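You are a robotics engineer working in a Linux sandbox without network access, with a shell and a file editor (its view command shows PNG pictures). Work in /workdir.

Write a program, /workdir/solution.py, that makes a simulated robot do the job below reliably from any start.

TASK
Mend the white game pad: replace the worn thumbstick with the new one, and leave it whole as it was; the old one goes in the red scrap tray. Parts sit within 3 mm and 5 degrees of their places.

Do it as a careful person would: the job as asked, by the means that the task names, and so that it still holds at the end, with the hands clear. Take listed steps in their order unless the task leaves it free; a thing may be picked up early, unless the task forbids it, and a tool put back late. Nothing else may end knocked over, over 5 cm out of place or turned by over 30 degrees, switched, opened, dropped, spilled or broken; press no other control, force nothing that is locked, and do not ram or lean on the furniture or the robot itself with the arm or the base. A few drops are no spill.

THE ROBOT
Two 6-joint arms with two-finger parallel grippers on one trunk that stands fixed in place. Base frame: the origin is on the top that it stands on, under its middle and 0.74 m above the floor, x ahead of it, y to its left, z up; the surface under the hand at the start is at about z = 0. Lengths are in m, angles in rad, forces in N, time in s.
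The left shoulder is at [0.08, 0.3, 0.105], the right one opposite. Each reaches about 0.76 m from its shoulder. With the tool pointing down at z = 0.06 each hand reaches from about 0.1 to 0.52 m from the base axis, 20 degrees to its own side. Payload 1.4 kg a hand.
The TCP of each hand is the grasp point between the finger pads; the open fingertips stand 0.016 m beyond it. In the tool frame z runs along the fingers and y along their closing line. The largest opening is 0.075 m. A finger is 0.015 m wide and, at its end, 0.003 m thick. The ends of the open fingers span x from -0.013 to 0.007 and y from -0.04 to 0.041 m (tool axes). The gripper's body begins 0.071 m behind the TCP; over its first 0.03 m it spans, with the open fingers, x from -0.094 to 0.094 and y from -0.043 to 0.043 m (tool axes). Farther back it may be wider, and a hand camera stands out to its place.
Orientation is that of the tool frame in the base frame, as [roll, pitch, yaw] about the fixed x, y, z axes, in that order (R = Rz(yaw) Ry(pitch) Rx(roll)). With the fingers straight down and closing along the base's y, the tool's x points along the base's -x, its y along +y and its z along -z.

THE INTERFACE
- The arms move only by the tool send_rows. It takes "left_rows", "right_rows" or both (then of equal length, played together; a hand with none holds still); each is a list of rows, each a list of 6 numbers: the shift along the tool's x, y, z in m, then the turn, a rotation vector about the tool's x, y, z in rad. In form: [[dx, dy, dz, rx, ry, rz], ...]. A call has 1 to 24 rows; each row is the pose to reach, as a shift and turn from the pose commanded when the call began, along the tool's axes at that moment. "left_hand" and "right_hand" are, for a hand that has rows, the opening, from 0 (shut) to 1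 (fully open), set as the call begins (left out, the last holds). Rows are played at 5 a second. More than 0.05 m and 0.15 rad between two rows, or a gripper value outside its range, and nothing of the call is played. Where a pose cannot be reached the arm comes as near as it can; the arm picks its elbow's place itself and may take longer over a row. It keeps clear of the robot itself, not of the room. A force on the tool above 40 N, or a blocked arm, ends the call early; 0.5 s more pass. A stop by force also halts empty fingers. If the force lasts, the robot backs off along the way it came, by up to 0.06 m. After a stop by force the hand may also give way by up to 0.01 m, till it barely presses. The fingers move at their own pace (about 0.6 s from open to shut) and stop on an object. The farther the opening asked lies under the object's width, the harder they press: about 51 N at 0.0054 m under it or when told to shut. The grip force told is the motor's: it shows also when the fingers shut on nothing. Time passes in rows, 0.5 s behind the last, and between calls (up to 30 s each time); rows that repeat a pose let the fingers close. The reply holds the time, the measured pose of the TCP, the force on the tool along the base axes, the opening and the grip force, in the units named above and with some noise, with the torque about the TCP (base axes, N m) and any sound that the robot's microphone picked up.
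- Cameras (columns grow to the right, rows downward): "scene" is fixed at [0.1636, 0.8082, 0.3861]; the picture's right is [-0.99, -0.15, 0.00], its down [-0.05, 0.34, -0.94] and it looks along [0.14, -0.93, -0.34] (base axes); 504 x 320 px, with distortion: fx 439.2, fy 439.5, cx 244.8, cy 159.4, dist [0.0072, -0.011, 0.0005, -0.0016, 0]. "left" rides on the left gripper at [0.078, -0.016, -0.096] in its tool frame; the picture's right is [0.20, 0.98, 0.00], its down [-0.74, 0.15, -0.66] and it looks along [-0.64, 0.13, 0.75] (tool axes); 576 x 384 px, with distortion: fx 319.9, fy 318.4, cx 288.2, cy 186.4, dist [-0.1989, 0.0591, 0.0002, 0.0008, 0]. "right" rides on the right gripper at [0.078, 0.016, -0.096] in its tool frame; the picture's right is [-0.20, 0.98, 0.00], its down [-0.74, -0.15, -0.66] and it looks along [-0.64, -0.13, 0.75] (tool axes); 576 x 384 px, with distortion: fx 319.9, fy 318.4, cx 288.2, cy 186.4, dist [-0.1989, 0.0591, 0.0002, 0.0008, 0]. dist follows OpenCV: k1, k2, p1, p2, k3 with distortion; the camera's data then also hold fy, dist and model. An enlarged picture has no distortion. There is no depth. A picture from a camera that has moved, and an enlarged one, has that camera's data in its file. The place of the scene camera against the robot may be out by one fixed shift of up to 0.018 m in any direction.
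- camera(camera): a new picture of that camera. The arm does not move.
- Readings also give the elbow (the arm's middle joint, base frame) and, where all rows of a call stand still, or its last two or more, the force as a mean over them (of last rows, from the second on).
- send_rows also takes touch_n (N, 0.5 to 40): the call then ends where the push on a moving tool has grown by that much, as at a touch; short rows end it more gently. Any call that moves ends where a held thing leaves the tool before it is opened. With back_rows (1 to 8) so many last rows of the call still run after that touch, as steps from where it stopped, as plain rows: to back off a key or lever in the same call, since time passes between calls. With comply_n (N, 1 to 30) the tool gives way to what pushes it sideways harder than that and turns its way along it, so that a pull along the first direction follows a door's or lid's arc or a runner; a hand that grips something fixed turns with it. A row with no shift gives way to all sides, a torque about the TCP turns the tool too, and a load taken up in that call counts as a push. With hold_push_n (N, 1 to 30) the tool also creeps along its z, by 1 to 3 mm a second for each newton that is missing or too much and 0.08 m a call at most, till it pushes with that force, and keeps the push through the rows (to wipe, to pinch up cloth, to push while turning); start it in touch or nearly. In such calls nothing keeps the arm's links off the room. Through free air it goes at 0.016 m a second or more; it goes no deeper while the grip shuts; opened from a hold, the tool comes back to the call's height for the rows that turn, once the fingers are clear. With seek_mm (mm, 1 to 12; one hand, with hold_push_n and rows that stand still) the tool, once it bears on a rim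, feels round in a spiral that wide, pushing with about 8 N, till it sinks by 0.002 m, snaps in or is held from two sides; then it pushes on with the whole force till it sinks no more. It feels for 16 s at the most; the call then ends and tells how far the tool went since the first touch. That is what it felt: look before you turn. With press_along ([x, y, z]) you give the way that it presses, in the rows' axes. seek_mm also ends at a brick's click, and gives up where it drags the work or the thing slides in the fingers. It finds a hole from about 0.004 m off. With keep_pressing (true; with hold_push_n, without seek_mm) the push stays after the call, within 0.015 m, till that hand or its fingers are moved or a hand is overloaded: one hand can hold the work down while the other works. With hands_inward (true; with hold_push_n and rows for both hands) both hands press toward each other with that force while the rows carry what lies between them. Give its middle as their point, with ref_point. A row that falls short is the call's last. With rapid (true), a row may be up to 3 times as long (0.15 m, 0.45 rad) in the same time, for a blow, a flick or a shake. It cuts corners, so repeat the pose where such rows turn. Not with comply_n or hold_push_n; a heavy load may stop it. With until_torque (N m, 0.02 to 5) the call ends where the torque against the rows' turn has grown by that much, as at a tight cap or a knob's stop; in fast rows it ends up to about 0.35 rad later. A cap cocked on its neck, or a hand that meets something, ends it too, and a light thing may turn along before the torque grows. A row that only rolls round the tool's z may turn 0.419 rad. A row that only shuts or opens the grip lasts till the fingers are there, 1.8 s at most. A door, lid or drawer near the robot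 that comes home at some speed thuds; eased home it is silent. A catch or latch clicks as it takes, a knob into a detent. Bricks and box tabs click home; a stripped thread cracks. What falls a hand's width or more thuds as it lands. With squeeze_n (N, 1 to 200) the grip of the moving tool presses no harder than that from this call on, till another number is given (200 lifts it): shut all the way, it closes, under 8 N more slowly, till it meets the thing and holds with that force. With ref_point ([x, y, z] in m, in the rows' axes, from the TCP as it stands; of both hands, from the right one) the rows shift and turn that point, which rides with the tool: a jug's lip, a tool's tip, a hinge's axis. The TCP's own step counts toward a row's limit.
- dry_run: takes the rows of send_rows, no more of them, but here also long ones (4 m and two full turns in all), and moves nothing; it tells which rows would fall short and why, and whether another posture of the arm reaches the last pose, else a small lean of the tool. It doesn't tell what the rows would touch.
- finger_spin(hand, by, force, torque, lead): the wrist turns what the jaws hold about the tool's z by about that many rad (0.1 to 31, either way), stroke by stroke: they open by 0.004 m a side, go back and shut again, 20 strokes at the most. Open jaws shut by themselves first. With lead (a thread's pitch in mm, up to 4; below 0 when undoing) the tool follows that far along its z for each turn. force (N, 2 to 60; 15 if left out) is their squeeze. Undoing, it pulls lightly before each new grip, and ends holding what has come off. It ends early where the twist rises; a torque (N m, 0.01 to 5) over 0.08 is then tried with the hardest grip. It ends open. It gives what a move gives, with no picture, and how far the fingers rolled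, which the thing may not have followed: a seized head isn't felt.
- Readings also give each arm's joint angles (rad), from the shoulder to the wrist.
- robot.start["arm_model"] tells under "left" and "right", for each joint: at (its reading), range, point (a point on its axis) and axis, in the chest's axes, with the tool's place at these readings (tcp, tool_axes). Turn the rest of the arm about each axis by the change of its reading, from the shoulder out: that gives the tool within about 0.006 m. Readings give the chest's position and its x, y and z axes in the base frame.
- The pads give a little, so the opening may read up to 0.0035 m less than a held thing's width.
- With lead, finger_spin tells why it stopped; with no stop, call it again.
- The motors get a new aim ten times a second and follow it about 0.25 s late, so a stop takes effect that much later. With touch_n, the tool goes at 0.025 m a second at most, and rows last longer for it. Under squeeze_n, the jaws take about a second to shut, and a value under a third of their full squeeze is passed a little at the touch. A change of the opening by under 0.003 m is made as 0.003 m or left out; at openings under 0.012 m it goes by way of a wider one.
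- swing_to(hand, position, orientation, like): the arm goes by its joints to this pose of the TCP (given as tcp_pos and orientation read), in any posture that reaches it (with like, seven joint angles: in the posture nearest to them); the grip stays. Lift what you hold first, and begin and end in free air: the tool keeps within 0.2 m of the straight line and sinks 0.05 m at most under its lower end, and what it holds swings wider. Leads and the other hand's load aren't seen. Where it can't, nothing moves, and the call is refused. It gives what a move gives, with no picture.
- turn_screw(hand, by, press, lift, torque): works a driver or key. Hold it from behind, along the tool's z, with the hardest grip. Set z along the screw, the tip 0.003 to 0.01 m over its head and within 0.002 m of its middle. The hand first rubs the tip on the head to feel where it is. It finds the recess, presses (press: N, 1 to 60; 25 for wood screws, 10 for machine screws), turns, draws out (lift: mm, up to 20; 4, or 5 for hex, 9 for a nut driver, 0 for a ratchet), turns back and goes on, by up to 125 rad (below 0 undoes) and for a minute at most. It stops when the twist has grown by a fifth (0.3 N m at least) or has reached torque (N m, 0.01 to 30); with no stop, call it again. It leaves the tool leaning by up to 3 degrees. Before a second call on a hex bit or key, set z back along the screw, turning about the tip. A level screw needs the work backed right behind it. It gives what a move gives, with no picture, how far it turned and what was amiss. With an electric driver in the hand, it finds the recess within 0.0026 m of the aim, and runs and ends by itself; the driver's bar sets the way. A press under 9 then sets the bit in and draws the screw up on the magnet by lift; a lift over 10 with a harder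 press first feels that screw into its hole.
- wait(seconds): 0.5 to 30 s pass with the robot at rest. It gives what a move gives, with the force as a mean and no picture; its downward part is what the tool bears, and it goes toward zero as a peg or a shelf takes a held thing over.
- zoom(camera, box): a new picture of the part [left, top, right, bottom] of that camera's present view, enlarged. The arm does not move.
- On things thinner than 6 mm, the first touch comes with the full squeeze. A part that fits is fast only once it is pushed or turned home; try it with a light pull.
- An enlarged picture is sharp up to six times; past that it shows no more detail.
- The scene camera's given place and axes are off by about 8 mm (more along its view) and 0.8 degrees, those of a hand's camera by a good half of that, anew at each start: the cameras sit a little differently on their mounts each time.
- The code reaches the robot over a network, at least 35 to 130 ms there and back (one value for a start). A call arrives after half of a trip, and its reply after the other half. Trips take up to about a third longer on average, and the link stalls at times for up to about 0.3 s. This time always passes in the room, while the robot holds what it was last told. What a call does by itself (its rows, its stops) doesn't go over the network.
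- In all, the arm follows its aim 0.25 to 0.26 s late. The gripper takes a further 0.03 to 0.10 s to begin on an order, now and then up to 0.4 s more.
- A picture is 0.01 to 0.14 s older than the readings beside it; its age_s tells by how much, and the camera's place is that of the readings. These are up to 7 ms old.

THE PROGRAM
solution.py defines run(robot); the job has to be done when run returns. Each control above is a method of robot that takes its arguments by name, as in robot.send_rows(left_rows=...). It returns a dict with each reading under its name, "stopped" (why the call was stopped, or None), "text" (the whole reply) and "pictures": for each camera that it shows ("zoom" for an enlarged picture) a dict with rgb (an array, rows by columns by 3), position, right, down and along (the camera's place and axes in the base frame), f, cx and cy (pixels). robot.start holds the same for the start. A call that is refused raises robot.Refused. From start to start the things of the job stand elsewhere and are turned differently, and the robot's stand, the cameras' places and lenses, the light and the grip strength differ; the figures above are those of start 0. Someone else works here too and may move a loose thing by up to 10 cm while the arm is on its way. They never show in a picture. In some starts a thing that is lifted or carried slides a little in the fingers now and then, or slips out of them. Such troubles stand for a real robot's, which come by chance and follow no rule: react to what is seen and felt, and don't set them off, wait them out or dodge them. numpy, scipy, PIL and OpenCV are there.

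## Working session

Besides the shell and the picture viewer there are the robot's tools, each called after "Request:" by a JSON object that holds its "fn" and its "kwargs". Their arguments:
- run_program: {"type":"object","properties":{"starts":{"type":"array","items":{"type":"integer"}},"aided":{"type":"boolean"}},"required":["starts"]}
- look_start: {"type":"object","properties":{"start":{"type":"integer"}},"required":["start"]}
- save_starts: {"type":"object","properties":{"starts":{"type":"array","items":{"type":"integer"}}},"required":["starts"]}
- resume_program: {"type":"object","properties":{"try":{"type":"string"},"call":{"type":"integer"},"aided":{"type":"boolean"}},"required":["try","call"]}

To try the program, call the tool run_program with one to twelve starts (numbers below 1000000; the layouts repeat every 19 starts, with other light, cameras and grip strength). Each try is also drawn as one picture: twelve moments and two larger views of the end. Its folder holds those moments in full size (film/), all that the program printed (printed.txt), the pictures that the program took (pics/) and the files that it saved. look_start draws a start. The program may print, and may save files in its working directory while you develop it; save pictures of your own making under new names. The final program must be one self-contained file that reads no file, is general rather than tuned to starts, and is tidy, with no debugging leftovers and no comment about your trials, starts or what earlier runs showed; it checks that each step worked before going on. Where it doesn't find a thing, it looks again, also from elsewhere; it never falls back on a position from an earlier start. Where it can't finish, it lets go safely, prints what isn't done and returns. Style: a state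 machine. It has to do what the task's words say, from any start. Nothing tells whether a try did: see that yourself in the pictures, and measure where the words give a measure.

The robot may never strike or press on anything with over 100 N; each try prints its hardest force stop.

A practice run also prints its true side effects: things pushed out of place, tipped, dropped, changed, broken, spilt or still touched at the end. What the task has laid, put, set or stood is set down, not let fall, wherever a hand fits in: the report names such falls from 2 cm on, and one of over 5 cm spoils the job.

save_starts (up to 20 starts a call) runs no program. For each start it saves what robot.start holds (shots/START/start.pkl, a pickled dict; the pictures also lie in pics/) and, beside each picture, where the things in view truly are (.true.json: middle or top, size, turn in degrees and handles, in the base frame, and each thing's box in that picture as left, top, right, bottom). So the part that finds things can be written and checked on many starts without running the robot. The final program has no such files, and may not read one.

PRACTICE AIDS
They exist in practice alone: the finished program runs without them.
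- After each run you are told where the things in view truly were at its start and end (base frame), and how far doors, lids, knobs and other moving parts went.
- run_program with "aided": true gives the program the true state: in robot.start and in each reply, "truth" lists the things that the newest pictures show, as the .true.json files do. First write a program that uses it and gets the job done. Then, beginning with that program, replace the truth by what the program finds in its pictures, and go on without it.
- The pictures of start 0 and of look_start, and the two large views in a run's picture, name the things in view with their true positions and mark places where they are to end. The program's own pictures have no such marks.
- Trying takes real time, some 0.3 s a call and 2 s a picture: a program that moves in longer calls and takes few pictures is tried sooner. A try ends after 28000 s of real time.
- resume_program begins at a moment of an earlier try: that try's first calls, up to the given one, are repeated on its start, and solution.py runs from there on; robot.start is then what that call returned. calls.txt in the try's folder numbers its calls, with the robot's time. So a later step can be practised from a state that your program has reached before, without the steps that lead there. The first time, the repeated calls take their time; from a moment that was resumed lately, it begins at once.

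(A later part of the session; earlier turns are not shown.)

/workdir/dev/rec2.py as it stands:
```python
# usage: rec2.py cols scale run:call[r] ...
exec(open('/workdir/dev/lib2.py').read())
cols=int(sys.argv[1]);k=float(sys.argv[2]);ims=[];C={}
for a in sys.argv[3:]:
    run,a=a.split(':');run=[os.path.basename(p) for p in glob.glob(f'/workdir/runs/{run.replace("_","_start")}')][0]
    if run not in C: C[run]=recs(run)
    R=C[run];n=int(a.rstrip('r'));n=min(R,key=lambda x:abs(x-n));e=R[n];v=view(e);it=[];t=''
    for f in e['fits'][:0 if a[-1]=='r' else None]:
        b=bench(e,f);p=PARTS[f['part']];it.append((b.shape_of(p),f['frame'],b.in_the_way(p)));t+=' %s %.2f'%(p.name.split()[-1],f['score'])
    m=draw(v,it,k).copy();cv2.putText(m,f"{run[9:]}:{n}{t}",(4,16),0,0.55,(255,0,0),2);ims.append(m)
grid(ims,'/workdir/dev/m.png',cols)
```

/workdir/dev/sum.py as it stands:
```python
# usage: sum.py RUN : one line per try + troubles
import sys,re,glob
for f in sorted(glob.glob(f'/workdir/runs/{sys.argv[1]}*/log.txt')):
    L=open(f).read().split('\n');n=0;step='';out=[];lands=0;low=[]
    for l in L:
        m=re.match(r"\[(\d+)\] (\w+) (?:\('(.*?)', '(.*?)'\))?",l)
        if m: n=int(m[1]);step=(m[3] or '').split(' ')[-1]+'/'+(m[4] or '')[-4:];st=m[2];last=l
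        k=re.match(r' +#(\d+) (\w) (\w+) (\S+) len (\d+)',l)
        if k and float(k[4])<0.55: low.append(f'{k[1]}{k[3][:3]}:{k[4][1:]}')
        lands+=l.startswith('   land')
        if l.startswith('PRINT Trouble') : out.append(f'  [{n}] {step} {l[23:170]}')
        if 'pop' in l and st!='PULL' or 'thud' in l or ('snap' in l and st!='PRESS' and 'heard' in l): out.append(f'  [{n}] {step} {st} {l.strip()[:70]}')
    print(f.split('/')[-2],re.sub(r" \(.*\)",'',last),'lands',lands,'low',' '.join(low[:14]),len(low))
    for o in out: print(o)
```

Request:
{"fn": "run_program", "kwargs": {"starts": [34,19,20,21,23,29,30,40,41,43,44,45]}}

```text
start 34: the program ran to its end; ended at 855 s after 540 calls; force stops 0; side effects: none; picture: runs/049_start34/film.png
truly, at the start (base frame, m): game pad body middle [0.356, 0.108, 0.029], turned -76.0 degrees; thumbstick middle [0.225, -0.045, 0.027], turned -90.0 degrees; thumbstick middle [0.377, 0.087, 0.041], turned -76.0 degrees; face plate middle [0.377, 0.114, 0.033], turned -76.0 degrees; direction cross middle [0.374, 0.165, 0.051], turned -76.0 degrees; button disc middle [0.399, 0.066, 0.052], turned -76.0 degrees; worn thumbstick middle [0.364, 0.137, 0.041], turned -76.0 degrees; red scrap tray top [0.305, -0.14, 0.01], turned -90.0 degrees; red scrap tray middle [0.305, -0.14, 0.019], turned -90.0 degrees; beige work mat middle [0.305, 0.115, 0.003], turned -90.0 degrees; game pad leaflet middle [0.618, 0.059, 0.133], turned -77.0 degrees; white usb plug middle [0.424, 0.6, 0.006], turned 180.0 degrees; blue usb plug middle [0.461, 0.6, 0.006], turned -180.0 degrees; blue usb plug middle [0.499, 0.6, 0.006], turned 180.0 degrees
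truly, at the end (base frame, m): game pad body middle [0.353, 0.107, 0.029], turned -78.0 degrees; thumbstick middle [0.362, 0.136, 0.041], turned -168.0 degrees; thumbstick middle [0.373, 0.085, 0.041], turned -78.0 degrees; stick bracket middle [0.372, 0.111, 0.029], turned -78.0 degrees; face plate middle [0.375, 0.112, 0.033], turned -78.0 degrees; direction cross middle [0.373, 0.164, 0.051], turned -78.0 degrees; button disc middle [0.394, 0.064, 0.052], turned -78.0 degrees; worn thumbstick middle [0.305, -0.142, 0.031], turned 1.0 degrees; red scrap tray top [0.305, -0.14, 0.01], turned -90.0 degrees; red scrap tray middle [0.305, -0.14, 0.019], turned -90.0 degrees; beige work mat middle [0.305, 0.115, 0.003], turned -90.0 degrees; white usb plug middle [0.424, 0.6, 0.006], turned 180.0 degrees; blue usb plug middle [0.461, 0.6, 0.006], turned -180.0 degrees; blue usb plug middle [0.499, 0.6, 0.006], turned 180.0 degrees; game pad leaflet middle [0.618, 0.059, 0.133], turned -77.0 degrees; blue usb lead middle [0.48, 0.722, 0.003]
Done: new thumbstick aside
Done: game pad to the work place
Done: direction cross aside
Done: button disc aside
Done: face plate aside
Done: lock cap aside
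Done: stick bracket aside
Done: sound thumbstick checked
Done: worn thumbstick into the tray
Done: new thumbstick onto its seat
Done: sound thumbstick checked
Done: stick bracket onto its seat
Done: sound thumbstick checked
Done: new thumbstick checked
Done: lock cap onto its seat
Done: face plate onto its seat
Done: direction cross onto its seat
Done: button disc onto its seat
Done: game pad back to its place
The game pad is mended.

start 19: the program ran to its end; ended at 840 s after 539 calls; force stops 0; side effects: none; picture: runs/049_start19/film.png
truly, at the start (base frame, m): game pad body middle [0.262, 0.23, 0.029], turned -82.0 degrees; thumbstick middle [0.225, -0.045, 0.027], turned -90.0 degrees; thumbstick middle [0.281, 0.206, 0.041], turned -82.0 degrees; face plate middle [0.285, 0.233, 0.033], turned -82.0 degrees; direction cross middle [0.287, 0.285, 0.051], turned -82.0 degrees; button disc middle [0.301, 0.184, 0.052], turned -82.0 degrees; worn thumbstick middle [0.274, 0.258, 0.041], turned -82.0 degrees; red scrap tray middle [0.305, -0.14, 0.019], turned -90.0 degrees; beige work mat middle [0.305, 0.115, 0.003], turned -90.0 degrees; game pad leaflet middle [0.589, 0.149, 0.133], turned -93.0 degrees; white usb plug middle [0.386, 0.6, 0.006], turned -180.0 degrees; white usb plug middle [0.424, 0.6, 0.006], turned 180.0 degrees; black video plug middle [0.349, 0.6, 0.006], turned 180.0 degrees; blue usb plug middle [0.461, 0.6, 0.006], turned -180.0 degrees; black video plug middle [0.311, 0.6, 0.006], turned -180.0 degrees; blue usb plug middle [0.499, 0.6, 0.006], turned 180.0 degrees
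truly, at the end (base frame, m): game pad body middle [0.263, 0.223, 0.029], turned -83.0 degrees; thumbstick middle [0.276, 0.251, 0.041], turned -173.0 degrees; thumbstick middle [0.282, 0.199, 0.041], turned -83.0 degrees; stick bracket middle [0.284, 0.226, 0.029], turned -83.0 degrees; face plate middle [0.286, 0.226, 0.033], turned -84.0 degrees; direction cross middle [0.289, 0.278, 0.051], turned -83.0 degrees; button disc middle [0.301, 0.176, 0.052], turned -84.0 degrees; worn thumbstick middle [0.303, -0.139, 0.031], turned 0.0 degrees; red scrap tray middle [0.305, -0.139, 0.019], turned -90.0 degrees; beige work mat middle [0.305, 0.116, 0.003], turned -90.0 degrees; black video plug middle [0.349, 0.6, 0.006], turned 180.0 degrees; black video plug middle [0.311, 0.6, 0.006], turned -180.0 degrees; white usb plug middle [0.386, 0.6, 0.006], turned -180.0 degrees; yellow network plug middle [0.274, 0.598, 0.007], turned 180.0 degrees; game pad leaflet middle [0.589, 0.149, 0.133], turned -93.0 degrees; white usb plug middle [0.424, 0.6, 0.006], turned 180.0 degrees
Done: new thumbstick aside
Done: game pad to the work place
Done: direction cross aside
Done: button disc aside
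Done: face plate aside
Done: lock cap aside
Done: stick bracket aside
Done: sound thumbstick checked
Done: worn thumbstick into the tray
Done: new thumbstick onto its seat
Done: sound thumbstick checked
Done: stick bracket onto its seat
Done: sound thumbstick checked
Done: new thumbstick checked
Done: lock cap onto its seat
Done: face plate onto its seat
Done: direction cross onto its seat
Done: button disc onto its seat
Done: game pad back to its place
The game pad is mended.

start 20: the program ran to its end; ended at 832 s after 527 calls; force stops 0; side effects: none; picture: runs/049_start20/film.png
truly, at the start (base frame, m): game pad body middle [0.312, 0.154, 0.029], turned -68.0 degrees; thumbstick middle [0.275, -0.145, 0.027], turned -90.0 degrees; face plate middle [0.333, 0.162, 0.033], turned -68.0 degrees; button disc middle [0.36, 0.119, 0.052], turned -68.0 degrees; red scrap tray top [0.355, -0.24, 0.01], turned -90.0 degrees; red scrap tray middle [0.355, -0.24, 0.019], turned -90.0 degrees; black video plug middle [0.399, 0.5, 0.006], turned 180.0 degrees; black video plug middle [0.361, 0.5, 0.006], turned -180.0 degrees; white usb plug middle [0.436, 0.5, 0.006], turned -180.0 degrees; yellow network plug middle [0.324, 0.498, 0.007], turned 180.0 degrees; white usb plug middle [0.474, 0.5, 0.006], turned 180.0 degrees; yellow network plug middle [0.286, 0.498, 0.007], turned -180.0 degrees; blue usb plug middle [0.511, 0.5, 0.006], turned -180.0 degrees; blue usb plug middle [0.549, 0.5, 0.006], turned 180.0 degrees; beige work mat middle [0.355, 0.015, 0.003], turned -90.0 degrees; game pad leaflet middle [0.683, -0.1, 0.133], turned -89.0 degrees
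truly, at the end (base frame, m): game pad body middle [0.308, 0.152, 0.029], turned -70.0 degrees; thumbstick middle [0.313, 0.182, 0.041], turned -160.0 degrees; thumbstick middle [0.331, 0.133, 0.041], turned -70.0 degrees; stick bracket middle [0.326, 0.159, 0.029], turned -70.0 degrees; face plate middle [0.329, 0.16, 0.033], turned -70.0 degrees; direction cross middle [0.32, 0.211, 0.051], turned -69.0 degrees; button disc middle [0.355, 0.116, 0.052], turned -70.0 degrees; worn thumbstick middle [0.352, -0.242, 0.031], turned 0.0 degrees; red scrap tray top [0.355, -0.24, 0.01], turned -90.0 degrees; red scrap tray middle [0.355, -0.24, 0.019], turned -90.0 degrees; yellow network plug middle [0.324, 0.498, 0.007], turned 180.0 degrees; black video plug middle [0.361, 0.5, 0.006], turned -180.0 degrees; yellow network plug middle [0.286, 0.498, 0.007], turned -180.0 degrees; black video plug middle [0.399, 0.5, 0.006], turned 180.0 degrees; white usb plug middle [0.436, 0.5, 0.006], turned -180.0 degrees; white usb plug middle [0.474, 0.5, 0.006], turned 180.0 degrees
Done: new thumbstick aside
Done: game pad to the work place
Done: direction cross aside
Done: button disc aside
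Done: face plate aside
Done: lock cap aside
Done: stick bracket aside
Done: sound thumbstick checked
Done: worn thumbstick into the tray
Done: new thumbstick onto its seat
Done: sound thumbstick checked
Done: stick bracket onto its seat
Done: sound thumbstick checked
Done: new thumbstick checked
Done: lock cap onto its seat
Done: face plate onto its seat
Done: direction cross onto its seat
Done: button disc onto its seat
Done: game pad back to its place
The game pad is mended.

start 21: the program ran to its end; ended at 861 s after 558 calls; force stops 0; side effects: none; picture: runs/049_start21/film.png
truly, at the start (base frame, m): game pad body middle [0.354, 0.169, 0.029], turned -81.0 degrees; thumbstick middle [0.225, -0.095, 0.027], turned -90.0 degrees; thumbstick middle [0.373, 0.146, 0.041], turned -81.0 degrees; stick bracket middle [0.374, 0.172, 0.029], turned -81.0 degrees; face plate middle [0.376, 0.172, 0.033], turned -81.0 degrees; direction cross middle [0.377, 0.224, 0.051], turned -81.0 degrees; worn thumbstick middle [0.365, 0.197, 0.041], turned -81.0 degrees; red scrap tray middle [0.305, -0.19, 0.019], turned -90.0 degrees; beige work mat middle [0.305, 0.065, 0.003], turned -90.0 degrees; white usb plug middle [0.386, 0.55, 0.006], turned -180.0 degrees; white usb plug middle [0.424, 0.55, 0.006], turned 180.0 degrees; black video plug middle [0.349, 0.55, 0.006], turned 180.0 degrees; blue usb plug middle [0.461, 0.55, 0.006], turned -180.0 degrees; black video plug middle [0.311, 0.55, 0.006], turned -180.0 degrees; blue usb plug middle [0.499, 0.55, 0.006], turned 180.0 degrees; yellow network plug middle [0.274, 0.548, 0.007], turned 180.0 degrees
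truly, at the end (base frame, m): game pad body middle [0.348, 0.169, 0.029], turned -81.0 degrees; thumbstick middle [0.359, 0.197, 0.041], turned -171.0 degrees; thumbstick middle [0.367, 0.146, 0.041], turned -81.0 degrees; stick bracket middle [0.368, 0.173, 0.029], turned -82.0 degrees; face plate middle [0.37, 0.173, 0.033], turned -81.0 degrees; direction cross middle [0.371, 0.224, 0.051], turned -82.0 degrees; button disc middle [0.387, 0.124, 0.052], turned -82.0 degrees; worn thumbstick middle [0.31, -0.189, 0.031], turned 0.0 degrees; red scrap tray top [0.305, -0.19, 0.01], turned -90.0 degrees; red scrap tray middle [0.305, -0.19, 0.019], turned -90.0 degrees; black video plug middle [0.311, 0.55, 0.006], turned -180.0 degrees; black video plug middle [0.349, 0.55, 0.006], turned 180.0 degrees; yellow network plug middle [0.274, 0.548, 0.007], turned 180.0 degrees; white usb plug middle [0.386, 0.55, 0.006], turned -180.0 degrees; yellow network plug middle [0.236, 0.548, 0.007], turned -180.0 degrees; white usb plug middle [0.424, 0.55, 0.006], turned 180.0 degrees
Done: new thumbstick aside
Done: game pad to the work place
Done: direction cross aside
Done: button disc aside
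Done: face plate aside
Done: lock cap aside
Done: stick bracket aside
Done: sound thumbstick checked
Done: worn thumbstick into the tray
Done: new thumbstick onto its seat
Done: sound thumbstick checked
Done: stick bracket onto its seat
Done: sound thumbstick checked
Done: new thumbstick checked
Done: lock cap onto its seat
Done: face plate onto its seat
Done: direction cross onto its seat
Done: button disc onto its seat
Done: game pad back to its place
The game pad is mended.

start 23: the program ran to its end; ended at 511 s after 300 calls; force stops 0; side effects: none; picture: runs/049_start23/film.png
truly, at the start (base frame, m): game pad body middle [0.404, 0.133, 0.029], turned -43.0 degrees; thumbstick middle [0.275, -0.145, 0.027], turned -90.0 degrees; thumbstick middle [0.433, 0.127, 0.041], turned -43.0 degrees; stick bracket middle [0.417, 0.148, 0.029], turned -43.0 degrees; face plate middle [0.419, 0.15, 0.033], turned -43.0 degrees; direction cross middle [0.387, 0.191, 0.051], turned -43.0 degrees; button disc middle [0.463, 0.122, 0.052], turned -43.0 degrees; worn thumbstick middle [0.395, 0.162, 0.041], turned -43.0 degrees; red scrap tray top [0.355, -0.24, 0.01], turned -90.0 degrees; red scrap tray middle [0.355, -0.24, 0.019], turned -90.0 degrees; black video plug middle [0.399, 0.5, 0.006], turned 180.0 degrees; black video plug middle [0.361, 0.5, 0.006], turned -180.0 degrees; white usb plug middle [0.436, 0.5, 0.006], turned -180.0 degrees; yellow network plug middle [0.324, 0.498, 0.007], turned 180.0 degrees; white usb plug middle [0.474, 0.5, 0.006], turned 180.0 degrees; blue usb plug middle [0.511, 0.5, 0.006], turned -180.0 degrees
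truly, at the end (base frame, m): game pad body middle [0.319, 0.061, 0.029], turned -35.0 degrees; thumbstick middle [0.182, -0.014, 0.021], turned -119.0 degrees; thumbstick middle [0.35, 0.059, 0.041], turned -35.0 degrees; stick bracket middle [0.385, 0.287, 0.01], turned -34.0 degrees; lock cap middle [0.282, 0.296, 0.011], turned -35.0 degrees; face plate middle [0.364, 0.191, 0.019], turned -35.0 degrees; direction cross middle [0.256, 0.195, 0.011], turned -35.0 degrees; button disc middle [0.277, 0.249, 0.011], turned -35.0 degrees; worn thumbstick middle [0.307, 0.089, 0.041], turned -35.0 degrees; red scrap tray top [0.355, -0.24, 0.01], turned -90.0 degrees; red scrap tray middle [0.355, -0.24, 0.019], turned -90.0 degrees; yellow network plug middle [0.324, 0.498, 0.007], turned 180.0 degrees; black video plug middle [0.361, 0.5, 0.006], turned -180.0 degrees; yellow network plug middle [0.286, 0.498, 0.007], turned -180.0 degrees; black video plug middle [0.399, 0.5, 0.006], turned 180.0 degrees; green audio plug middle [0.249, 0.498, 0.006], turned 180.0 degrees
Done: new thumbstick aside
Done: game pad to the work place
Done: direction cross aside
Done: button disc aside
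Done: face plate aside
Done: lock cap aside
Done: stick bracket aside
Done: sound thumbstick checked
Trouble in state 'plan': no hand can take the worn thumbstick into the tray
Trouble in state 'plan': no hand can take the worn thumbstick into the tray
Trouble in state 'plan': no hand can take the worn thumbstick into the tray
Trouble in state 'plan': no hand can take the worn thumbstick into the tray
Trouble in state 'plan': no hand can take the worn thumbstick into the tray
Trouble in state 'plan': no hand can take the worn thumbstick into the tray
Not done: worn thumbstick into the tray
Not done: new thumbstick onto its seat
Not done: sound thumbstick checked
Not done: stick bracket onto its seat
Not done: sound thumbstick checked
Not done: new thumbstick checked
Not done: lock cap onto its seat
Not done: face plate onto its seat
Not done: direction cross onto its seat
Not done: button disc onto its seat
Not done: game pad back to its place

start 29: the program ran to its end; ended at 811 s after 525 calls; force stops 0; side effects: none; picture: runs/049_start29/film.png
truly, at the start (base frame, m): game pad body middle [0.342, 0.184, 0.029], turned -136.0 degrees; thumbstick middle [0.275, -0.095, 0.027], turned -90.0 degrees; thumbstick middle [0.335, 0.155, 0.041], turned -136.0 degrees; stick bracket middle [0.356, 0.17, 0.029], turned -136.0 degrees; face plate middle [0.358, 0.168, 0.033], turned -136.0 degrees; direction cross middle [0.401, 0.197, 0.051], turned -136.0 degrees; button disc middle [0.328, 0.126, 0.052], turned -136.0 degrees; worn thumbstick middle [0.372, 0.191, 0.041], turned -136.0 degrees; red scrap tray top [0.355, -0.19, 0.01], turned -90.0 degrees; red scrap tray middle [0.355, -0.19, 0.019], turned -90.0 degrees; beige work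 mat middle [0.355, 0.065, 0.003], turned -90.0 degrees; black video plug middle [0.399, 0.55, 0.006], turned 180.0 degrees; white usb plug middle [0.436, 0.55, 0.006], turned -180.0 degrees; white usb plug middle [0.474, 0.55, 0.006], turned 180.0 degrees; blue usb plug middle [0.511, 0.55, 0.006], turned -180.0 degrees; blue usb plug middle [0.549, 0.55, 0.006], turned 180.0 degrees
truly, at the end (base frame, m): game pad body middle [0.333, 0.189, 0.029], turned -134.0 degrees; thumbstick middle [0.362, 0.196, 0.041], turned 136.0 degrees; thumbstick middle [0.326, 0.159, 0.041], turned -134.0 degrees; stick bracket middle [0.347, 0.175, 0.029], turned -134.0 degrees; face plate middle [0.35, 0.173, 0.033], turned -134.0 degrees; direction cross middle [0.392, 0.203, 0.051], turned -134.0 degrees; button disc middle [0.321, 0.13, 0.052], turned -135.0 degrees; worn thumbstick middle [0.354, -0.191, 0.031], turned 0.0 degrees; red scrap tray top [0.355, -0.19, 0.01], turned -90.0 degrees; red scrap tray middle [0.355, -0.19, 0.019], turned -90.0 degrees; black video plug middle [0.399, 0.55, 0.006], turned 180.0 degrees; white usb plug middle [0.436, 0.55, 0.006], turned -180.0 degrees; white usb plug middle [0.474, 0.55, 0.006], turned 180.0 degrees; beige work mat middle [0.355, 0.065, 0.003], turned -90.0 degrees; blue usb plug middle [0.511, 0.55, 0.006], turned -180.0 degrees; blue usb plug middle [0.549, 0.55, 0.006], turned 180.0 degrees
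Done: new thumbstick aside
Done: game pad to the work place
Done: direction cross aside
Done: button disc aside
Done: face plate aside
Done: lock cap aside
Done: stick bracket aside
Done: sound thumbstick checked
Done: worn thumbstick into the tray
Done: new thumbstick onto its seat
Done: sound thumbstick checked
Done: stick bracket onto its seat
Done: sound thumbstick checked
Done: new thumbstick checked
Trouble in state 'fit': the lock cap is not in the fingers as it should be
Done: lock cap onto its seat
Done: face plate onto its seat
Done: direction cross onto its seat
Done: button disc onto its seat
Done: game pad back to its place
The game pad is mended.

start 30: the program ran to its end; ended at 842 s after 294 calls; force stops 0; side effects: none; picture: runs/049_start30/film.png
truly, at the start (base frame, m): game pad body middle [0.426, 0.082, 0.029], turned -94.0 degrees; thumbstick middle [0.334, -0.024, 0.027], turned -94.0 degrees; thumbstick middle [0.439, 0.054, 0.041], turned -94.0 degrees; stick bracket middle [0.446, 0.08, 0.029], turned -94.0 degrees; face plate middle [0.448, 0.08, 0.033], turned -94.0 degrees; direction cross middle [0.461, 0.13, 0.051], turned -94.0 degrees; button disc middle [0.453, 0.028, 0.052], turned -94.0 degrees; worn thumbstick middle [0.443, 0.106, 0.041], turned -94.0 degrees; red scrap tray top [0.355, -0.14, 0.01], turned -90.0 degrees; red scrap tray middle [0.355, -0.14, 0.019], turned -90.0 degrees; beige work mat middle [0.355, 0.115, 0.003], turned -90.0 degrees; black video plug middle [0.399, 0.6, 0.006], turned 180.0 degrees; white usb plug middle [0.436, 0.6, 0.006], turned -180.0 degrees; game pad leaflet middle [0.665, 0.093, 0.133], turned -79.0 degrees; white usb plug middle [0.474, 0.6, 0.006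], turned 180.0 degrees; blue usb plug middle [0.511, 0.6, 0.006], turned -180.0 degrees
truly, at the end (base frame, m): game pad body middle [0.316, 0.05, 0.029], turned -35.0 degrees; thumbstick middle [0.24, -0.036, 0.027], turned -125.0 degrees; thumbstick middle [0.347, 0.048, 0.041], turned -35.0 degrees; stick bracket middle [0.391, 0.284, 0.01], turned -35.0 degrees; lock cap middle [0.288, 0.295, 0.011], turned -35.0 degrees; face plate middle [0.373, 0.185, 0.019], turned -35.0 degrees; direction cross middle [0.26, 0.186, 0.011], turned -34.0 degrees; button disc middle [0.282, 0.242, 0.011], turned -35.0 degrees; worn thumbstick middle [0.304, 0.078, 0.041], turned -35.0 degrees; red scrap tray top [0.355, -0.14, 0.01], turned -90.0 degrees; red scrap tray middle [0.355, -0.14, 0.019], turned -90.0 degrees; beige work mat middle [0.355, 0.115, 0.003], turned -90.0 degrees; black video plug middle [0.399, 0.6, 0.006], turned 180.0 degrees; white usb plug middle [0.436, 0.6, 0.006], turned -180.0 degrees; white usb plug middle [0.474, 0.6, 0.006], turned 180.0 degrees; blue usb plug middle [0.511, 0.6, 0.006], turned -180.0 degrees
Done: new thumbstick aside
Done: game pad to the work place
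Done: direction cross aside
Done: button disc aside
Done: face plate aside
Done: lock cap aside
Done: stick bracket aside
Trouble in state 'review': the sound thumbstick is not on its seat
Trouble in state 'plan_pinch': the fingers cannot get at the sound thumbstick
Trouble in state 'plan_pinch': the fingers cannot get at the sound thumbstick
Trouble in state 'plan_pinch': the fingers cannot get at the sound thumbstick
Trouble in state 'plan_pinch': the fingers cannot get at the sound thumbstick
Trouble in state 'plan_pinch': the fingers cannot get at the sound thumbstick
Not done: sound thumbstick aside
Not done: sound thumbstick onto its seat
Not done: sound thumbstick checked
Not done: worn thumbstick into the tray
Not done: new thumbstick onto its seat
Not done: sound thumbstick checked
Not done: stick bracket onto its seat
Not done: sound thumbstick checked
Not done: new thumbstick checked
Not done: lock cap onto its seat
Not done: face plate onto its seat
Not done: direction cross onto its seat
Not done: button disc onto its seat
Not done: game pad back to its place

start 40: the program ran to its end; ended at 835 s after 523 calls; force stops 0; side effects: none; picture: runs/049_start40/film.png
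truly, at the start (base frame, m): game pad body middle [0.354, 0.169, 0.029], turned -81.0 degrees; thumbstick middle [0.225, -0.095, 0.027], turned -90.0 degrees; thumbstick middle [0.373, 0.146, 0.041], turned -81.0 degrees; stick bracket middle [0.374, 0.172, 0.029], turned -81.0 degrees; face plate middle [0.376, 0.172, 0.033], turned -81.0 degrees; direction cross middle [0.377, 0.224, 0.051], turned -81.0 degrees; button disc middle [0.393, 0.123, 0.052], turned -81.0 degrees; worn thumbstick middle [0.365, 0.197, 0.041], turned -81.0 degrees; red scrap tray top [0.305, -0.19, 0.01], turned -90.0 degrees; red scrap tray middle [0.305, -0.19, 0.019], turned -90.0 degrees; beige work mat middle [0.305, 0.065, 0.003], turned -90.0 degrees; white usb plug middle [0.386, 0.55, 0.006], turned -180.0 degrees; white usb plug middle [0.424, 0.55, 0.006], turned 180.0 degrees; black video plug middle [0.349, 0.55, 0.006], turned 180.0 degrees; blue usb plug middle [0.461, 0.55, 0.006], turned -180.0 degrees; black video plug middle [0.311, 0.55, 0.006], turned -180.0 degrees
truly, at the end (base frame, m): game pad body middle [0.353, 0.171, 0.029], turned -82.0 degrees; thumbstick middle [0.365, 0.198, 0.041], turned -172.0 degrees; thumbstick middle [0.371, 0.147, 0.041], turned -82.0 degrees; stick bracket middle [0.372, 0.174, 0.029], turned -83.0 degrees; face plate middle [0.375, 0.174, 0.034], turned -83.0 degrees; direction cross middle [0.377, 0.225, 0.051], turned -83.0 degrees; button disc middle [0.391, 0.124, 0.052], turned -83.0 degrees; worn thumbstick middle [0.306, -0.191, 0.031], turned -2.0 degrees; red scrap tray top [0.305, -0.19, 0.01], turned -90.0 degrees; red scrap tray middle [0.305, -0.19, 0.019], turned -90.0 degrees; black video plug middle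 [0.311, 0.55, 0.006], turned -180.0 degrees; black video plug middle [0.349, 0.55, 0.006], turned 180.0 degrees; yellow network plug middle [0.274, 0.548, 0.007], turned 180.0 degrees; white usb plug middle [0.386, 0.55, 0.006], turned -180.0 degrees; yellow network plug middle [0.236, 0.548, 0.007], turned -180.0 degrees; white usb plug middle [0.424, 0.55, 0.006], turned 180.0 degrees
Done: new thumbstick aside
Done: game pad to the work place
Done: direction cross aside
Done: button disc aside
Done: face plate aside
Done: lock cap aside
Done: stick bracket aside
Done: sound thumbstick checked
Done: worn thumbstick into the tray
Done: new thumbstick onto its seat
Done: sound thumbstick checked
Done: stick bracket onto its seat
Done: sound thumbstick checked
Done: new thumbstick checked
Done: lock cap onto its seat
Done: face plate onto its seat
Done: direction cross onto its seat
Done: button disc onto its seat
Done: game pad back to its place
The game pad is mended.

start 41: the program ran to its end; ended at 866 s after 547 calls; force stops 0; side effects: none; picture: runs/049_start41/film.png
truly, at the start (base frame, m): game pad body middle [0.301, 0.108, 0.029], turned -103.0 degrees; thumbstick middle [0.275, -0.145, 0.027], turned -90.0 degrees; thumbstick middle [0.311, 0.079, 0.041], turned -103.0 degrees; face plate middle [0.323, 0.103, 0.033], turned -103.0 degrees; direction cross middle [0.343, 0.15, 0.051], turned -103.0 degrees; button disc middle [0.321, 0.051, 0.052], turned -103.0 degrees; worn thumbstick middle [0.322, 0.13, 0.041], turned -103.0 degrees; red scrap tray top [0.355, -0.24, 0.01], turned -90.0 degrees; red scrap tray middle [0.355, -0.24, 0.019], turned -90.0 degrees; black video plug middle [0.399, 0.5, 0.006], turned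 180.0 degrees; black video plug middle [0.361, 0.5, 0.006], turned -180.0 degrees; white usb plug middle [0.436, 0.5, 0.006], turned -180.0 degrees; yellow network plug middle [0.324, 0.498, 0.007], turned 180.0 degrees; white usb plug middle [0.474, 0.5, 0.006], turned 180.0 degrees; blue usb plug middle [0.511, 0.5, 0.006], turned -180.0 degrees; blue usb plug middle [0.549, 0.5, 0.006], turned 180.0 degrees
truly, at the end (base frame, m): game pad body middle [0.294, 0.105, 0.029], turned -102.0 degrees; thumbstick middle [0.315, 0.127, 0.041], turned 168.0 degrees; thumbstick middle [0.303, 0.076, 0.041], turned -102.0 degrees; stick bracket middle [0.313, 0.1, 0.029], turned -102.0 degrees; face plate middle [0.316, 0.1, 0.033], turned -102.0 degrees; direction cross middle [0.335, 0.148, 0.051], turned -102.0 degrees; button disc middle [0.314, 0.049, 0.052], turned -103.0 degrees; worn thumbstick middle [0.354, -0.24, 0.031], turned 0.0 degrees; red scrap tray top [0.355, -0.239, 0.01], turned -90.0 degrees; red scrap tray middle [0.355, -0.239, 0.019], turned -90.0 degrees; yellow network plug middle [0.324, 0.498, 0.007], turned 180.0 degrees; black video plug middle [0.361, 0.5, 0.006], turned -180.0 degrees; black video plug middle [0.399, 0.5, 0.006], turned 180.0 degrees; white usb plug middle [0.436, 0.5, 0.006], turned -180.0 degrees; white usb plug middle [0.474, 0.5, 0.006], turned 180.0 degrees; blue usb plug middle [0.511, 0.5, 0.006], turned -180.0 degrees
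Done: new thumbstick aside
Done: game pad to the work place
Done: direction cross aside
Done: button disc aside
Done: face plate aside
Done: lock cap aside
Done: stick bracket aside
Done: sound thumbstick checked
Done: worn thumbstick into the tray
Done: new thumbstick onto its seat
Done: sound thumbstick checked
Done: stick bracket onto its seat
Done: sound thumbstick checked
Done: new thumbstick checked
Done: lock cap onto its seat
Done: face plate onto its seat
Done: direction cross onto its seat
Done: button disc onto its seat
Done: game pad back to its place
The game pad is mended.

start 43: the program ran to its end; ended at 957 s after 576 calls; force stops 0; side effects: none; picture: runs/049_start43/film.png
truly, at the start (base frame, m): game pad body middle [0.387, 0.072, 0.029], turned -92.0 degrees; thumbstick middle [0.275, -0.045, 0.027], turned -90.0 degrees; thumbstick middle [0.402, 0.046, 0.041], turned -92.0 degrees; stick bracket middle [0.407, 0.072, 0.029], turned -92.0 degrees; face plate middle [0.41, 0.072, 0.033], turned -92.0 degrees; direction cross middle [0.42, 0.122, 0.051], turned -92.0 degrees; button disc middle [0.417, 0.02, 0.052], turned -92.0 degrees; worn thumbstick middle [0.403, 0.098, 0.041], turned -92.0 degrees; red scrap tray middle [0.355, -0.14, 0.019], turned -90.0 degrees; beige work mat middle [0.355, 0.115, 0.003], turned -90.0 degrees; game pad leaflet middle [0.683, 0.144, 0.133], turned -87.0 degrees; white usb plug middle [0.436, 0.6, 0.006], turned -180.0 degrees; white usb plug middle [0.474, 0.6, 0.006], turned 180.0 degrees; blue usb plug middle [0.511, 0.6, 0.006], turned -180.0 degrees; blue usb plug middle [0.549, 0.6, 0.006], turned 180.0 degrees; white usb lead middle [0.455, 0.721, 0.003]
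truly, at the end (base frame, m): game pad body middle [0.383, 0.073, 0.029], turned -91.0 degrees; thumbstick middle [0.399, 0.098, 0.041], turned 179.0 degrees; thumbstick middle [0.398, 0.047, 0.041], turned -91.0 degrees; stick bracket middle [0.404, 0.073, 0.029], turned -91.0 degrees; face plate middle [0.406, 0.073, 0.033], turned -91.0 degrees; direction cross middle [0.416, 0.123, 0.051], turned -91.0 degrees; button disc middle [0.414, 0.022, 0.052], turned -92.0 degrees; worn thumbstick middle [0.356, -0.141, 0.031], turned -1.0 degrees; red scrap tray top [0.355, -0.14, 0.01], turned -90.0 degrees; red scrap tray middle [0.355, -0.14, 0.019], turned -90.0 degrees; beige work mat middle [0.355, 0.115, 0.003], turned -90.0 degrees; white usb plug middle [0.436, 0.6, 0.006], turned -180.0 degrees; white usb plug middle [0.474, 0.6, 0.006], turned 180.0 degrees; blue usb plug middle [0.511, 0.6, 0.006], turned -180.0 degrees; blue usb plug middle [0.549, 0.6, 0.006], turned 180.0 degrees; game pad leaflet middle [0.683, 0.144, 0.133], turned -87.0 degrees
Done: new thumbstick aside
Done: game pad to the work place
Done: direction cross aside
Done: button disc aside
Done: face plate aside
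Done: lock cap aside
Done: stick bracket aside
Done: sound thumbstick checked
Done: worn thumbstick into the tray
Done: new thumbstick onto its seat
Done: sound thumbstick checked
Trouble in state 'grasp': the fingers do not get into place around the stick bracket
Done: stick bracket aside
Done: sound thumbstick checked
Done: new thumbstick checked
Done: stick bracket onto its seat
Done: sound thumbstick checked
Done: new thumbstick checked
Done: lock cap onto its seat
Done: face plate onto its seat
Done: direction cross onto its seat
Done: button disc onto its seat
Done: game pad back to its place
The game pad is mended.

start 44: the program ran to its end; ended at 907 s after 553 calls; force stops 0; side effects: none; picture: runs/049_start44/film.png
truly, at the start (base frame, m): game pad body middle [0.256, 0.154, 0.029], turned -94.0 degrees; thumbstick middle [0.225, -0.095, 0.027], turned -90.0 degrees; thumbstick middle [0.27, 0.127, 0.041], turned -94.0 degrees; face plate middle [0.279, 0.152, 0.033], turned -94.0 degrees; direction cross middle [0.291, 0.203, 0.051], turned -94.0 degrees; button disc middle [0.285, 0.101, 0.052], turned -94.0 degrees; worn thumbstick middle [0.274, 0.179, 0.041], turned -94.0 degrees; red scrap tray middle [0.305, -0.19, 0.019], turned -90.0 degrees; game pad leaflet middle [0.592, 0.118, 0.133], turned -93.0 degrees; beige work mat middle [0.305, 0.065, 0.003], turned -90.0 degrees; white usb plug middle [0.386, 0.55, 0.006], turned -180.0 degrees; white usb plug middle [0.424, 0.55, 0.006], turned 180.0 degrees; black video plug middle [0.349, 0.55, 0.006], turned 180.0 degrees; blue usb plug middle [0.461, 0.55, 0.006], turned -180.0 degrees; black video plug middle [0.311, 0.55, 0.006], turned -180.0 degrees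; blue usb plug middle [0.499, 0.55, 0.006], turned 180.0 degrees
truly, at the end (base frame, m): game pad body middle [0.251, 0.154, 0.029], turned -94.0 degrees; thumbstick middle [0.269, 0.178, 0.041], turned 176.0 degrees; thumbstick middle [0.265, 0.127, 0.041], turned -94.0 degrees; stick bracket middle [0.272, 0.153, 0.029], turned -94.0 degrees; face plate middle [0.274, 0.152, 0.033], turned -94.0 degrees; direction cross middle [0.287, 0.203, 0.051], turned -94.0 degrees; button disc middle [0.279, 0.101, 0.052], turned -94.0 degrees; worn thumbstick middle [0.304, -0.191, 0.031], turned 2.0 degrees; red scrap tray top [0.305, -0.19, 0.01], turned -90.0 degrees; red scrap tray middle [0.305, -0.19, 0.019], turned -90.0 degrees; black video plug middle [0.311, 0.55, 0.006], turned -180.0 degrees; black video plug middle [0.349, 0.55, 0.006], turned 180.0 degrees; yellow network plug middle [0.274, 0.548, 0.007], turned 180.0 degrees; white usb plug middle [0.386, 0.55, 0.006], turned -180.0 degrees; yellow network plug middle [0.236, 0.548, 0.007], turned -180.0 degrees; white usb plug middle [0.424, 0.55, 0.006], turned 180.0 degrees
Done: new thumbstick aside
Done: game pad to the work place
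Done: direction cross aside
Done: button disc aside
Done: face plate aside
Done: lock cap aside
Done: stick bracket aside
Done: sound thumbstick checked
Done: worn thumbstick into the tray
Done: new thumbstick onto its seat
Done: sound thumbstick checked
Done: stick bracket onto its seat
Done: sound thumbstick checked
Done: new thumbstick checked
Done: lock cap onto its seat
Done: face plate onto its seat
Done: direction cross onto its seat
Done: button disc onto its seat
Done: game pad back to its place
The game pad is mended.

start 45: the program ran to its end; ended at 778 s after 521 calls; force stops 0; side effects: none; picture: runs/049_start45/film.png
truly, at the start (base frame, m): game pad body middle [0.312, 0.186, 0.029], turned -42.0 degrees; thumbstick middle [0.225, -0.095, 0.027], turned -90.0 degrees; face plate middle [0.327, 0.203, 0.033], turned -42.0 degrees; button disc middle [0.371, 0.175, 0.052], turned -42.0 degrees; red scrap tray middle [0.305, -0.19, 0.019], turned -90.0 degrees; beige work mat middle [0.305, 0.065, 0.003], turned -90.0 degrees; white usb plug middle [0.386, 0.55, 0.006], turned -180.0 degrees; white usb plug middle [0.424, 0.55, 0.006], turned 180.0 degrees; black video plug middle [0.349, 0.55, 0.006], turned 180.0 degrees; blue usb plug middle [0.461, 0.55, 0.006], turned -180.0 degrees; blue usb plug middle [0.499, 0.55, 0.006], turned 180.0 degrees; game pad leaflet middle [0.606, 0.052, 0.133], turned -95.0 degrees; green audio plug middle [0.161, 0.548, 0.006], turned -180.0 degrees; white usb lead middle [0.405, 0.671, 0.003]; blue usb lead middle [0.48, 0.672, 0.003]; blue work mat middle [0.29, 0.2, -0.259], turned -90.0 degrees
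truly, at the end (base frame, m): game pad body middle [0.309, 0.189, 0.029], turned -42.0 degrees; thumbstick middle [0.3, 0.218, 0.041], turned -132.0 degrees; thumbstick middle [0.338, 0.183, 0.041], turned -42.0 degrees; stick bracket middle [0.322, 0.204, 0.029], turned -42.0 degrees; face plate middle [0.324, 0.206, 0.033], turned -42.0 degrees; direction cross middle [0.292, 0.247, 0.051], turned -41.0 degrees; button disc middle [0.368, 0.179, 0.052], turned -42.0 degrees; worn thumbstick middle [0.304, -0.19, 0.031], turned -1.0 degrees; red scrap tray top [0.305, -0.189, 0.01], turned -90.0 degrees; red scrap tray middle [0.305, -0.189, 0.019], turned -90.0 degrees; black video plug middle [0.349, 0.55, 0.006], turned 180.0 degrees; white usb plug middle [0.386, 0.55, 0.006], turned -180.0 degrees; white usb plug middle [0.424, 0.55, 0.006], turned 180.0 degrees; blue usb plug middle [0.461, 0.55, 0.006], turned -180.0 degrees; beige work mat middle [0.305, 0.066, 0.003], turned -90.0 degrees; green audio plug middle [0.161, 0.548, 0.006], turned -180.0 degrees
Done: new thumbstick aside
Done: game pad to the work place
Done: direction cross aside
Done: button disc aside
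Done: face plate aside
Done: lock cap aside
Done: stick bracket aside
Done: sound thumbstick checked
Done: worn thumbstick into the tray
Done: new thumbstick onto its seat
Done: sound thumbstick checked
Done: stick bracket onto its seat
Done: sound thumbstick checked
Done: new thumbstick checked
Done: lock cap onto its seat
Done: face plate onto its seat
Done: direction cross onto its seat
Done: button disc onto its seat
Done: game pad back to its place
The game pad is mended.
```

```bash
cd /workdir; python3 dev/sum.py 049 | cut -c1-260; python3 dev/lg.py 049_start23 | head -16 | cut -c1-300; python3 dev/lg.py 049_start30 | tail -22 | cut -c1-300 | head -12
```

```text
049_start19 [537] FINISH  t=833 real=1204 lands 76 low  0
049_start20 [525] FINISH  t=825 real=1155 lands 60 low  0
049_start21 [556] FINISH  t=855 real=1194 lands 91 low  0
049_start23 [296] GIVE_UP t=499 real=796 lands 31 low 15thu:.42 16thu:.20 17thu:.13 18thu:.24 21thu:.30 22thu:.29 23thu:.14 24thu:.27 83pad:.26 153pad:.29 10
  [266] thumbstick/tray 'plan': no hand can take the worn thumbstick into the tray
  [272] thumbstick/tray 'plan': no hand can take the worn thumbstick into the tray
  [278] thumbstick/tray 'plan': no hand can take the worn thumbstick into the tray
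  [284] thumbstick/tray 'plan': no hand can take the worn thumbstick into the tray
  [290] thumbstick/tray 'plan': no hand can take the worn thumbstick into the tray
  [296] thumbstick/tray 'plan': no hand can take the worn thumbstick into the tray
049_start29 [522] FINISH  t=802 real=1146 lands 73 low 344cap:.00 344cap:.00 344cap:.00 437cro:.00 4
  [338] cap/seat 'fit': the lock cap is not in the fingers as it should be
  [344] cap/seat UNLOAD call 346 send_rows ['heard: snap'] None
049_start30 [290] GIVE_UP t=804 real=1469 lands 19 low 147pad:.41 150pad:.50 226thu:.43 232thu:.42 244thu:.42 256thu:.43 268thu:.43 280thu:.45 8
  [222] thumbstick/cked 'review': the sound thumbstick is not on its seat
  [238] thumbstick/side 'plan_pinch': the fingers cannot get at the sound thumbstick
  [250] thumbstick/side 'plan_pinch': the fingers cannot get at the sound thumbstick
  [262] thumbstick/side 'plan_pinch': the fingers cannot get at the sound thumbstick
  [274] thumbstick/side 'plan_pinch': the fingers cannot get at the sound thumbstick
  [290] thumbstick/side 'plan_pinch': the fingers cannot get at the sound thumbstick
049_start34 [538] FINISH  t=849 real=1246 lands 71 low 15thu:.18 16thu:.10 17thu:.12 18thu:.16 4
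049_start40 [521] FINISH  t=828 real=1183 lands 80 low  0
  [366] cap/seat RELEASE call 369 send_rows ['heard: snap'] None
  [480] disc/seat FIT call 489 send_rows ['heard: snap'] None
049_start41 [544] FINISH  t=858 real=1189 lands 68 low  0
049_start43 [574] FINISH  t=949 real=1323 lands 80 low  0
  [288] bracket/seat 'grasp': the fingers do not get into place around the stick bracket
  [410] cap/seat RELEASE call 413 send_rows ['heard: snap'] None
049_start44 [551] FINISH  t=899 real=1279 lands 87 low 8pad:.25 9pad:.13 10pad:.08 446cro:.51 448cro:.51 497dis:.54 6
049_start45 [519] FINISH  t=773 real=1147 lands 67 low 341cap:.03 341cap:.03 341cap:.00 3
  [479] disc/seat FIT call 491 send_rows ['heard: snap'] None
049_start23
 (#15 thumbstick 0.42) (#16 thumbstick 0.2) (#17 thumbstick 0.13) (#18 thumbstick 0.24) (#21 thumbstick 0.3) (#22 thumbstick 0.29) (#23 thumbstick 0.14) (#24 thumbstick 0.27) 
[27] new thumbstick aside: g29 c37 landx3
[48] game pad to the work place: g53 c65 landx5
[78] direction cross aside: (#83 pad 0.26) landx1
[92] direction cross aside: g94 c107 landx2
[117] button disc aside: g120 c137 landx4
[147] face plate aside: (#153 pad 0.29) landx1
[162] face plate aside: g164 c176 landx1
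[187] lock cap aside: g190 c204 landx2
[214] stick bracket aside: <OFF stick bracket [0.7 -1.5 0.6]> g222 c251 landx12
[262] sound thumbstick checked: <OFF sound thumbstick [0.4 -0.3 0.8]> 
[266] worn thumbstick into the tray: <PRINT Trouble in state 'plan': no hand can take the worn thumbstick into the tray> RECOVER266 <OFF worn thumbstick [0.8 1.2 1.2]> 
[272] worn thumbstick into the tray: <PRINT Trouble in state 'plan': no hand can take the worn thumbstick into the tray> RECOVER272 <OFF worn thumbstick [0.4 0.2 0.9]> 
[278] worn thumbstick into the tray: <PRINT Trouble in state 'plan': no hand can take the worn thumbstick into the tray> RECOVER278 <OFF worn thumbstick [0.3 0.1 0.8]> 
[284] worn thumbstick into the tray: <PRINT Trouble in state 'plan': no hand can take the worn thumbstick into the tray> RECOVER284 <OFF worn thumbstick [0.4 0.4 1.1]> 
049_start30
[17] new thumbstick aside: g20 c26 landx2
[37] game pad to the work place: g41 c49 landx3
[59] direction cross aside: g73 c84 landx2
[94] button disc aside: g97 c112 landx3
[122] face plate aside: g136 (#147 pad 0.41) (#150 pad 0.5) c150 landx3
[160] lock cap aside: g163 c175 landx1
[185] stick bracket aside: <OFF stick bracket [0.8 -1.9 0.8]> g193 c212 landx5
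[222] sound thumbstick checked: (#226 thumbstick 0.43) <OFF sound thumbstick [inf inf inf]> <PRINT Trouble in state 'review': the sound thumbstick is not on its seat> RECOVER226 (#232 thumbstick 0.42) <OFF sound thumbstick [inf inf inf]> 
[238] sound thumbstick aside: <PRINT Trouble in state 'plan_pinch': the fingers cannot get at the sound thumbstick> RECOVER238 (#244 thumbstick 0.42) <OFF sound thumbstick [inf inf inf]> 
[250] sound thumbstick aside: <PRINT Trouble in state 'plan_pinch': the fingers cannot get at the sound thumbstick> RECOVER250 (#256 thumbstick 0.43) <OFF sound thumbstick [inf inf inf]> 
[262] sound thumbstick aside: <PRINT Trouble in state 'plan_pinch': the fingers cannot get at the sound thumbstick> RECOVER262 (#268 thumbstick 0.43) <OFF sound thumbstick [inf inf inf]> 
```

```bash
cd /workdir && head -60 runs/049_start23/log.txt | cut -c1-150
```

```text
[0] SURVEY ('new thumbstick', 'aside') t=0 real=0
   calib #2 left 0.92 [-4.8 -0.3 10.   0.   0.   0. ]
   calib #4 right 0.89 [ 6.7 -0.5 -6.1  0.2  0.  -0.2]
   #8 l pad 0.72 len 92 d [ 0.4 -2.1  2.  -0.2 -2.6 -2.3]
   #12 r tray 0.72 len 87 d [ -5.5  -8.4 -10.3   1.1   1.9   1.7]
   #15 r thumbstick 0.42 len 100 d [-5.5  3.9 12.5  1.4  0.3  2.7]
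   #16 r thumbstick 0.20 len 49 d [  7.6   1.2   5.7   0.4  -0.7 -31.6]
   #17 r thumbstick 0.13 len 97 d [-0.   0.1 -1.3  0.   0.1 -1.7]
   #18 r thumbstick 0.24 len 66 d [-4.3 -1.5  1.7 -0.1 -0.3 15.1]
   #21 r thumbstick 0.30 len 100 d [ 3.6  7.3 11.4  0.3 -0.8  0.7]
   #22 r thumbstick 0.29 len 58 d [ 7.  10.6 -4.7 -0.3 -0.4 45.4]
   #23 r thumbstick 0.14 len 73 d [-0.8 -1.7 -2.  -0.   0.4  3.6]
   #24 r thumbstick 0.27 len 52 d [  0.6 -12.7   9.6  -0.7  -1.1  37.5]
   #27 r thumbstick 0.74 len 100 d [ -3.2  28.6  23.5  -0.7   3.7 -29.1]
[27] PLAN ('new thumbstick', 'aside') t=69 real=215
   way right [ 303. -173.    0.   -6.    0.] -> [230. -35.   0. -35.   0.] True
[27] FIND ('new thumbstick', 'aside') t=69 real=215
   #29 r thumbstick 0.80 len 100 d [-1.2  2.  -3.   0.1  0.4 -0.4]
[29] GRASP ('new thumbstick', 'aside') t=77 real=220
   land [ 1.9 -0.6  2.6  0.2  0.4 -0.4] lead [-10.  23.  16. -23. -18. -14.]
   #31 r thumbstick 0.72 len 100 d [-0.3  1.5  1.6  0.5 -0.1  0.1]
   land [ 0.2  0.9  1.3  0.1  0.1 -0.1] lead [-12.  21.  16. -22. -18. -15.]
   #33 r thumbstick 0.75 len 100 d [ 0.1 -0.1 -0.  -0.1  0.  -0. ]
   land [-0.8  0.7 -0.8 -0.2 -0.2  0. ] lead [-12.  22.  17. -21. -17. -15.]
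   #35 r thumbstick 0.74 len 100 d [-0.1  0.3 -0.1  0.1 -0.  -0.1]
   grip (0, 45) w 15.6
[37] CARRY ('new thumbstick', 'aside') t=89 real=230
   INHAND thumbstick 0.69 [ 0.2 -0.6 -0.3 -1.   0.2 -0. ]
[40] SET_DOWN ('new thumbstick', 'aside') t=95 real=236
   from z 51.2
   dip 8 z 45.2 [ 1.3 -1.   4.9]
   from z 45.2
   dip 8 z 45.0 [-0.2 -3.2  6.8]
   strain right 0 [ 0.   0.4  0.6 -0.2  0.2 -0. ] [0.6 0.6 0.5]
   grip (48.0,) w 47.6
   #48 r thumbstick 0.77 len 100 d [ 0.6 -0.4 -3.   0.3  0.6 -0.1]
[48] NEXT ('new thumbstick', 'aside') t=106 real=245
PRINT Done: new thumbstick aside
[48] PLAN ('game pad', 'to the work place') t=106 real=245
   way left [413. 144.   0. -42.   0.] -> [320.  70.   0. -35.   0.] True
[48] FIND ('game pad', 'to the work place') t=106 real=245
   #52 l pad 0.73 len 85 d [ 0.7 -0.3 -0.3  0.4 -0.5 -0.3]
[53] GRASP ('game pad', 'to the work place') t=116 real=253
   land [ 1.8  0.1  1.4 -0.1  0.4 -0.1] lead [ -9.  24.  17. -24. -20. -17.]
   #55 l pad 0.71 len 67 d [ 0.6  0.1 -1.   0.4 -0.5 -0. ]
   land [ 0.1 -0.6  1.7 -0.2  0.1 -0.1] lead [-10.  24.  15. -22. -21. -19.]
   #57 l pad 0.70 len 66 d [ 0.5 -0.2  0.1  0.  -0.  -0.1]
   land [ 0.5 -0.3  1.7 -0.1 -0.   0.1] lead [-11.  24.  11. -18. -22. -18.]
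   #59 l pad 0.70 len 66 d [ 0.   0.2  0.4  0.  -0.1 -0. ]
   land [ 0.3  0.  -2.8 -0.1 -0.1 -0.1] lead [-11.  27.  12. -21. -22. -19.]
   #61 l pad 0.71 len 71 d [-0.   0.1 -0.2 -0.   0.   0.1]
   land [-1.3  0.4 -1.7 -0.2 -0.1  0. ] lead [-11.  26.  16. -23. -23. -20.]
   #63 l pad 0.69 len 70 d [ 0.1 -0.2  0.2  0.  -0.  -0. ]
   grip (0, 45) w 57.7
[65] CARRY ('game pad', 'to the work place') t=135 real=270
   INHAND pad 0.72 [ 0.1  0.2 -0.   0.3 -0.2 -0.1]
[70] SET_DOWN ('game pad', 'to the work place') t=142 real=280
   from z 26.8
   dip 8 z 23.8 [-6.2  4.9  0.9]
   strain left 0 [-0.1 -0.5 -0.8 -0.2  0.1  0.1] [ 0.7 -0.3 -0.5]
```

```bash
cd /workdir && python3 dev/rec2.py 4 0.7 049_23:12 049_23:14 049_23:15 049_23:20 049_23:26 049_23:27 049_23:29 049_23:48 049_30:226 049_30:232 049_30:234 049_30:236; grep -n "tray\| r " runs/049_start23/log.txt | cut -c1-120 | sed -n 20,60p
```

```text
150:   #153 r pad 0.29 len 80 d [ 2.3 18.8 -4.6 -0.4  0.2 -4.1]
151:   #154 r pad 0.71 len 46 d [54.9 11.6 -3.8 -0.5  0.1 -4.2]
152:   #156 r pad 0.63 len 46 d [-0.3  0.6  4.6  0.5  0.2 -0.2]
154:   #158 r pad 0.60 len 46 d [0.1 0.9 1.1 0.2 0.  0. ]
284:[266] PLAN ('worn thumbstick', 'into the tray') t=459 real=743
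285:PRINT Trouble in state 'plan': no hand can take the worn thumbstick into the tray
286:[266] RECOVER ('worn thumbstick', 'into the tray') t=459 real=746
288:[269] LOCATE ('worn thumbstick', 'into the tray') t=465 real=749
292:[272] PLAN ('worn thumbstick', 'into the tray') t=467 real=753
293:PRINT Trouble in state 'plan': no hand can take the worn thumbstick into the tray
294:[272] RECOVER ('worn thumbstick', 'into the tray') t=467 real=756
296:[275] LOCATE ('worn thumbstick', 'into the tray') t=474 real=759
300:[278] PLAN ('worn thumbstick', 'into the tray') t=476 real=762
301:PRINT Trouble in state 'plan': no hand can take the worn thumbstick into the tray
302:[278] RECOVER ('worn thumbstick', 'into the tray') t=476 real=764
304:[281] LOCATE ('worn thumbstick', 'into the tray') t=481 real=767
308:[284] PLAN ('worn thumbstick', 'into the tray') t=483 real=771
309:PRINT Trouble in state 'plan': no hand can take the worn thumbstick into the tray
310:[284] RECOVER ('worn thumbstick', 'into the tray') t=483 real=773
312:[287] LOCATE ('worn thumbstick', 'into the tray') t=489 real=776
316:[290] PLAN ('worn thumbstick', 'into the tray') t=491 real=779
317:PRINT Trouble in state 'plan': no hand can take the worn thumbstick into the tray
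318:[290] RECOVER ('worn thumbstick', 'into the tray') t=491 real=782
320:[293] LOCATE ('worn thumbstick', 'into the tray') t=497 real=785
324:[296] PLAN ('worn thumbstick', 'into the tray') t=499 real=790
325:PRINT Trouble in state 'plan': no hand can take the worn thumbstick into the tray
326:[296] GIVE_UP ('worn thumbstick', 'into the tray') t=499 real=796
328:PRINT Not done: worn thumbstick into the tray
```

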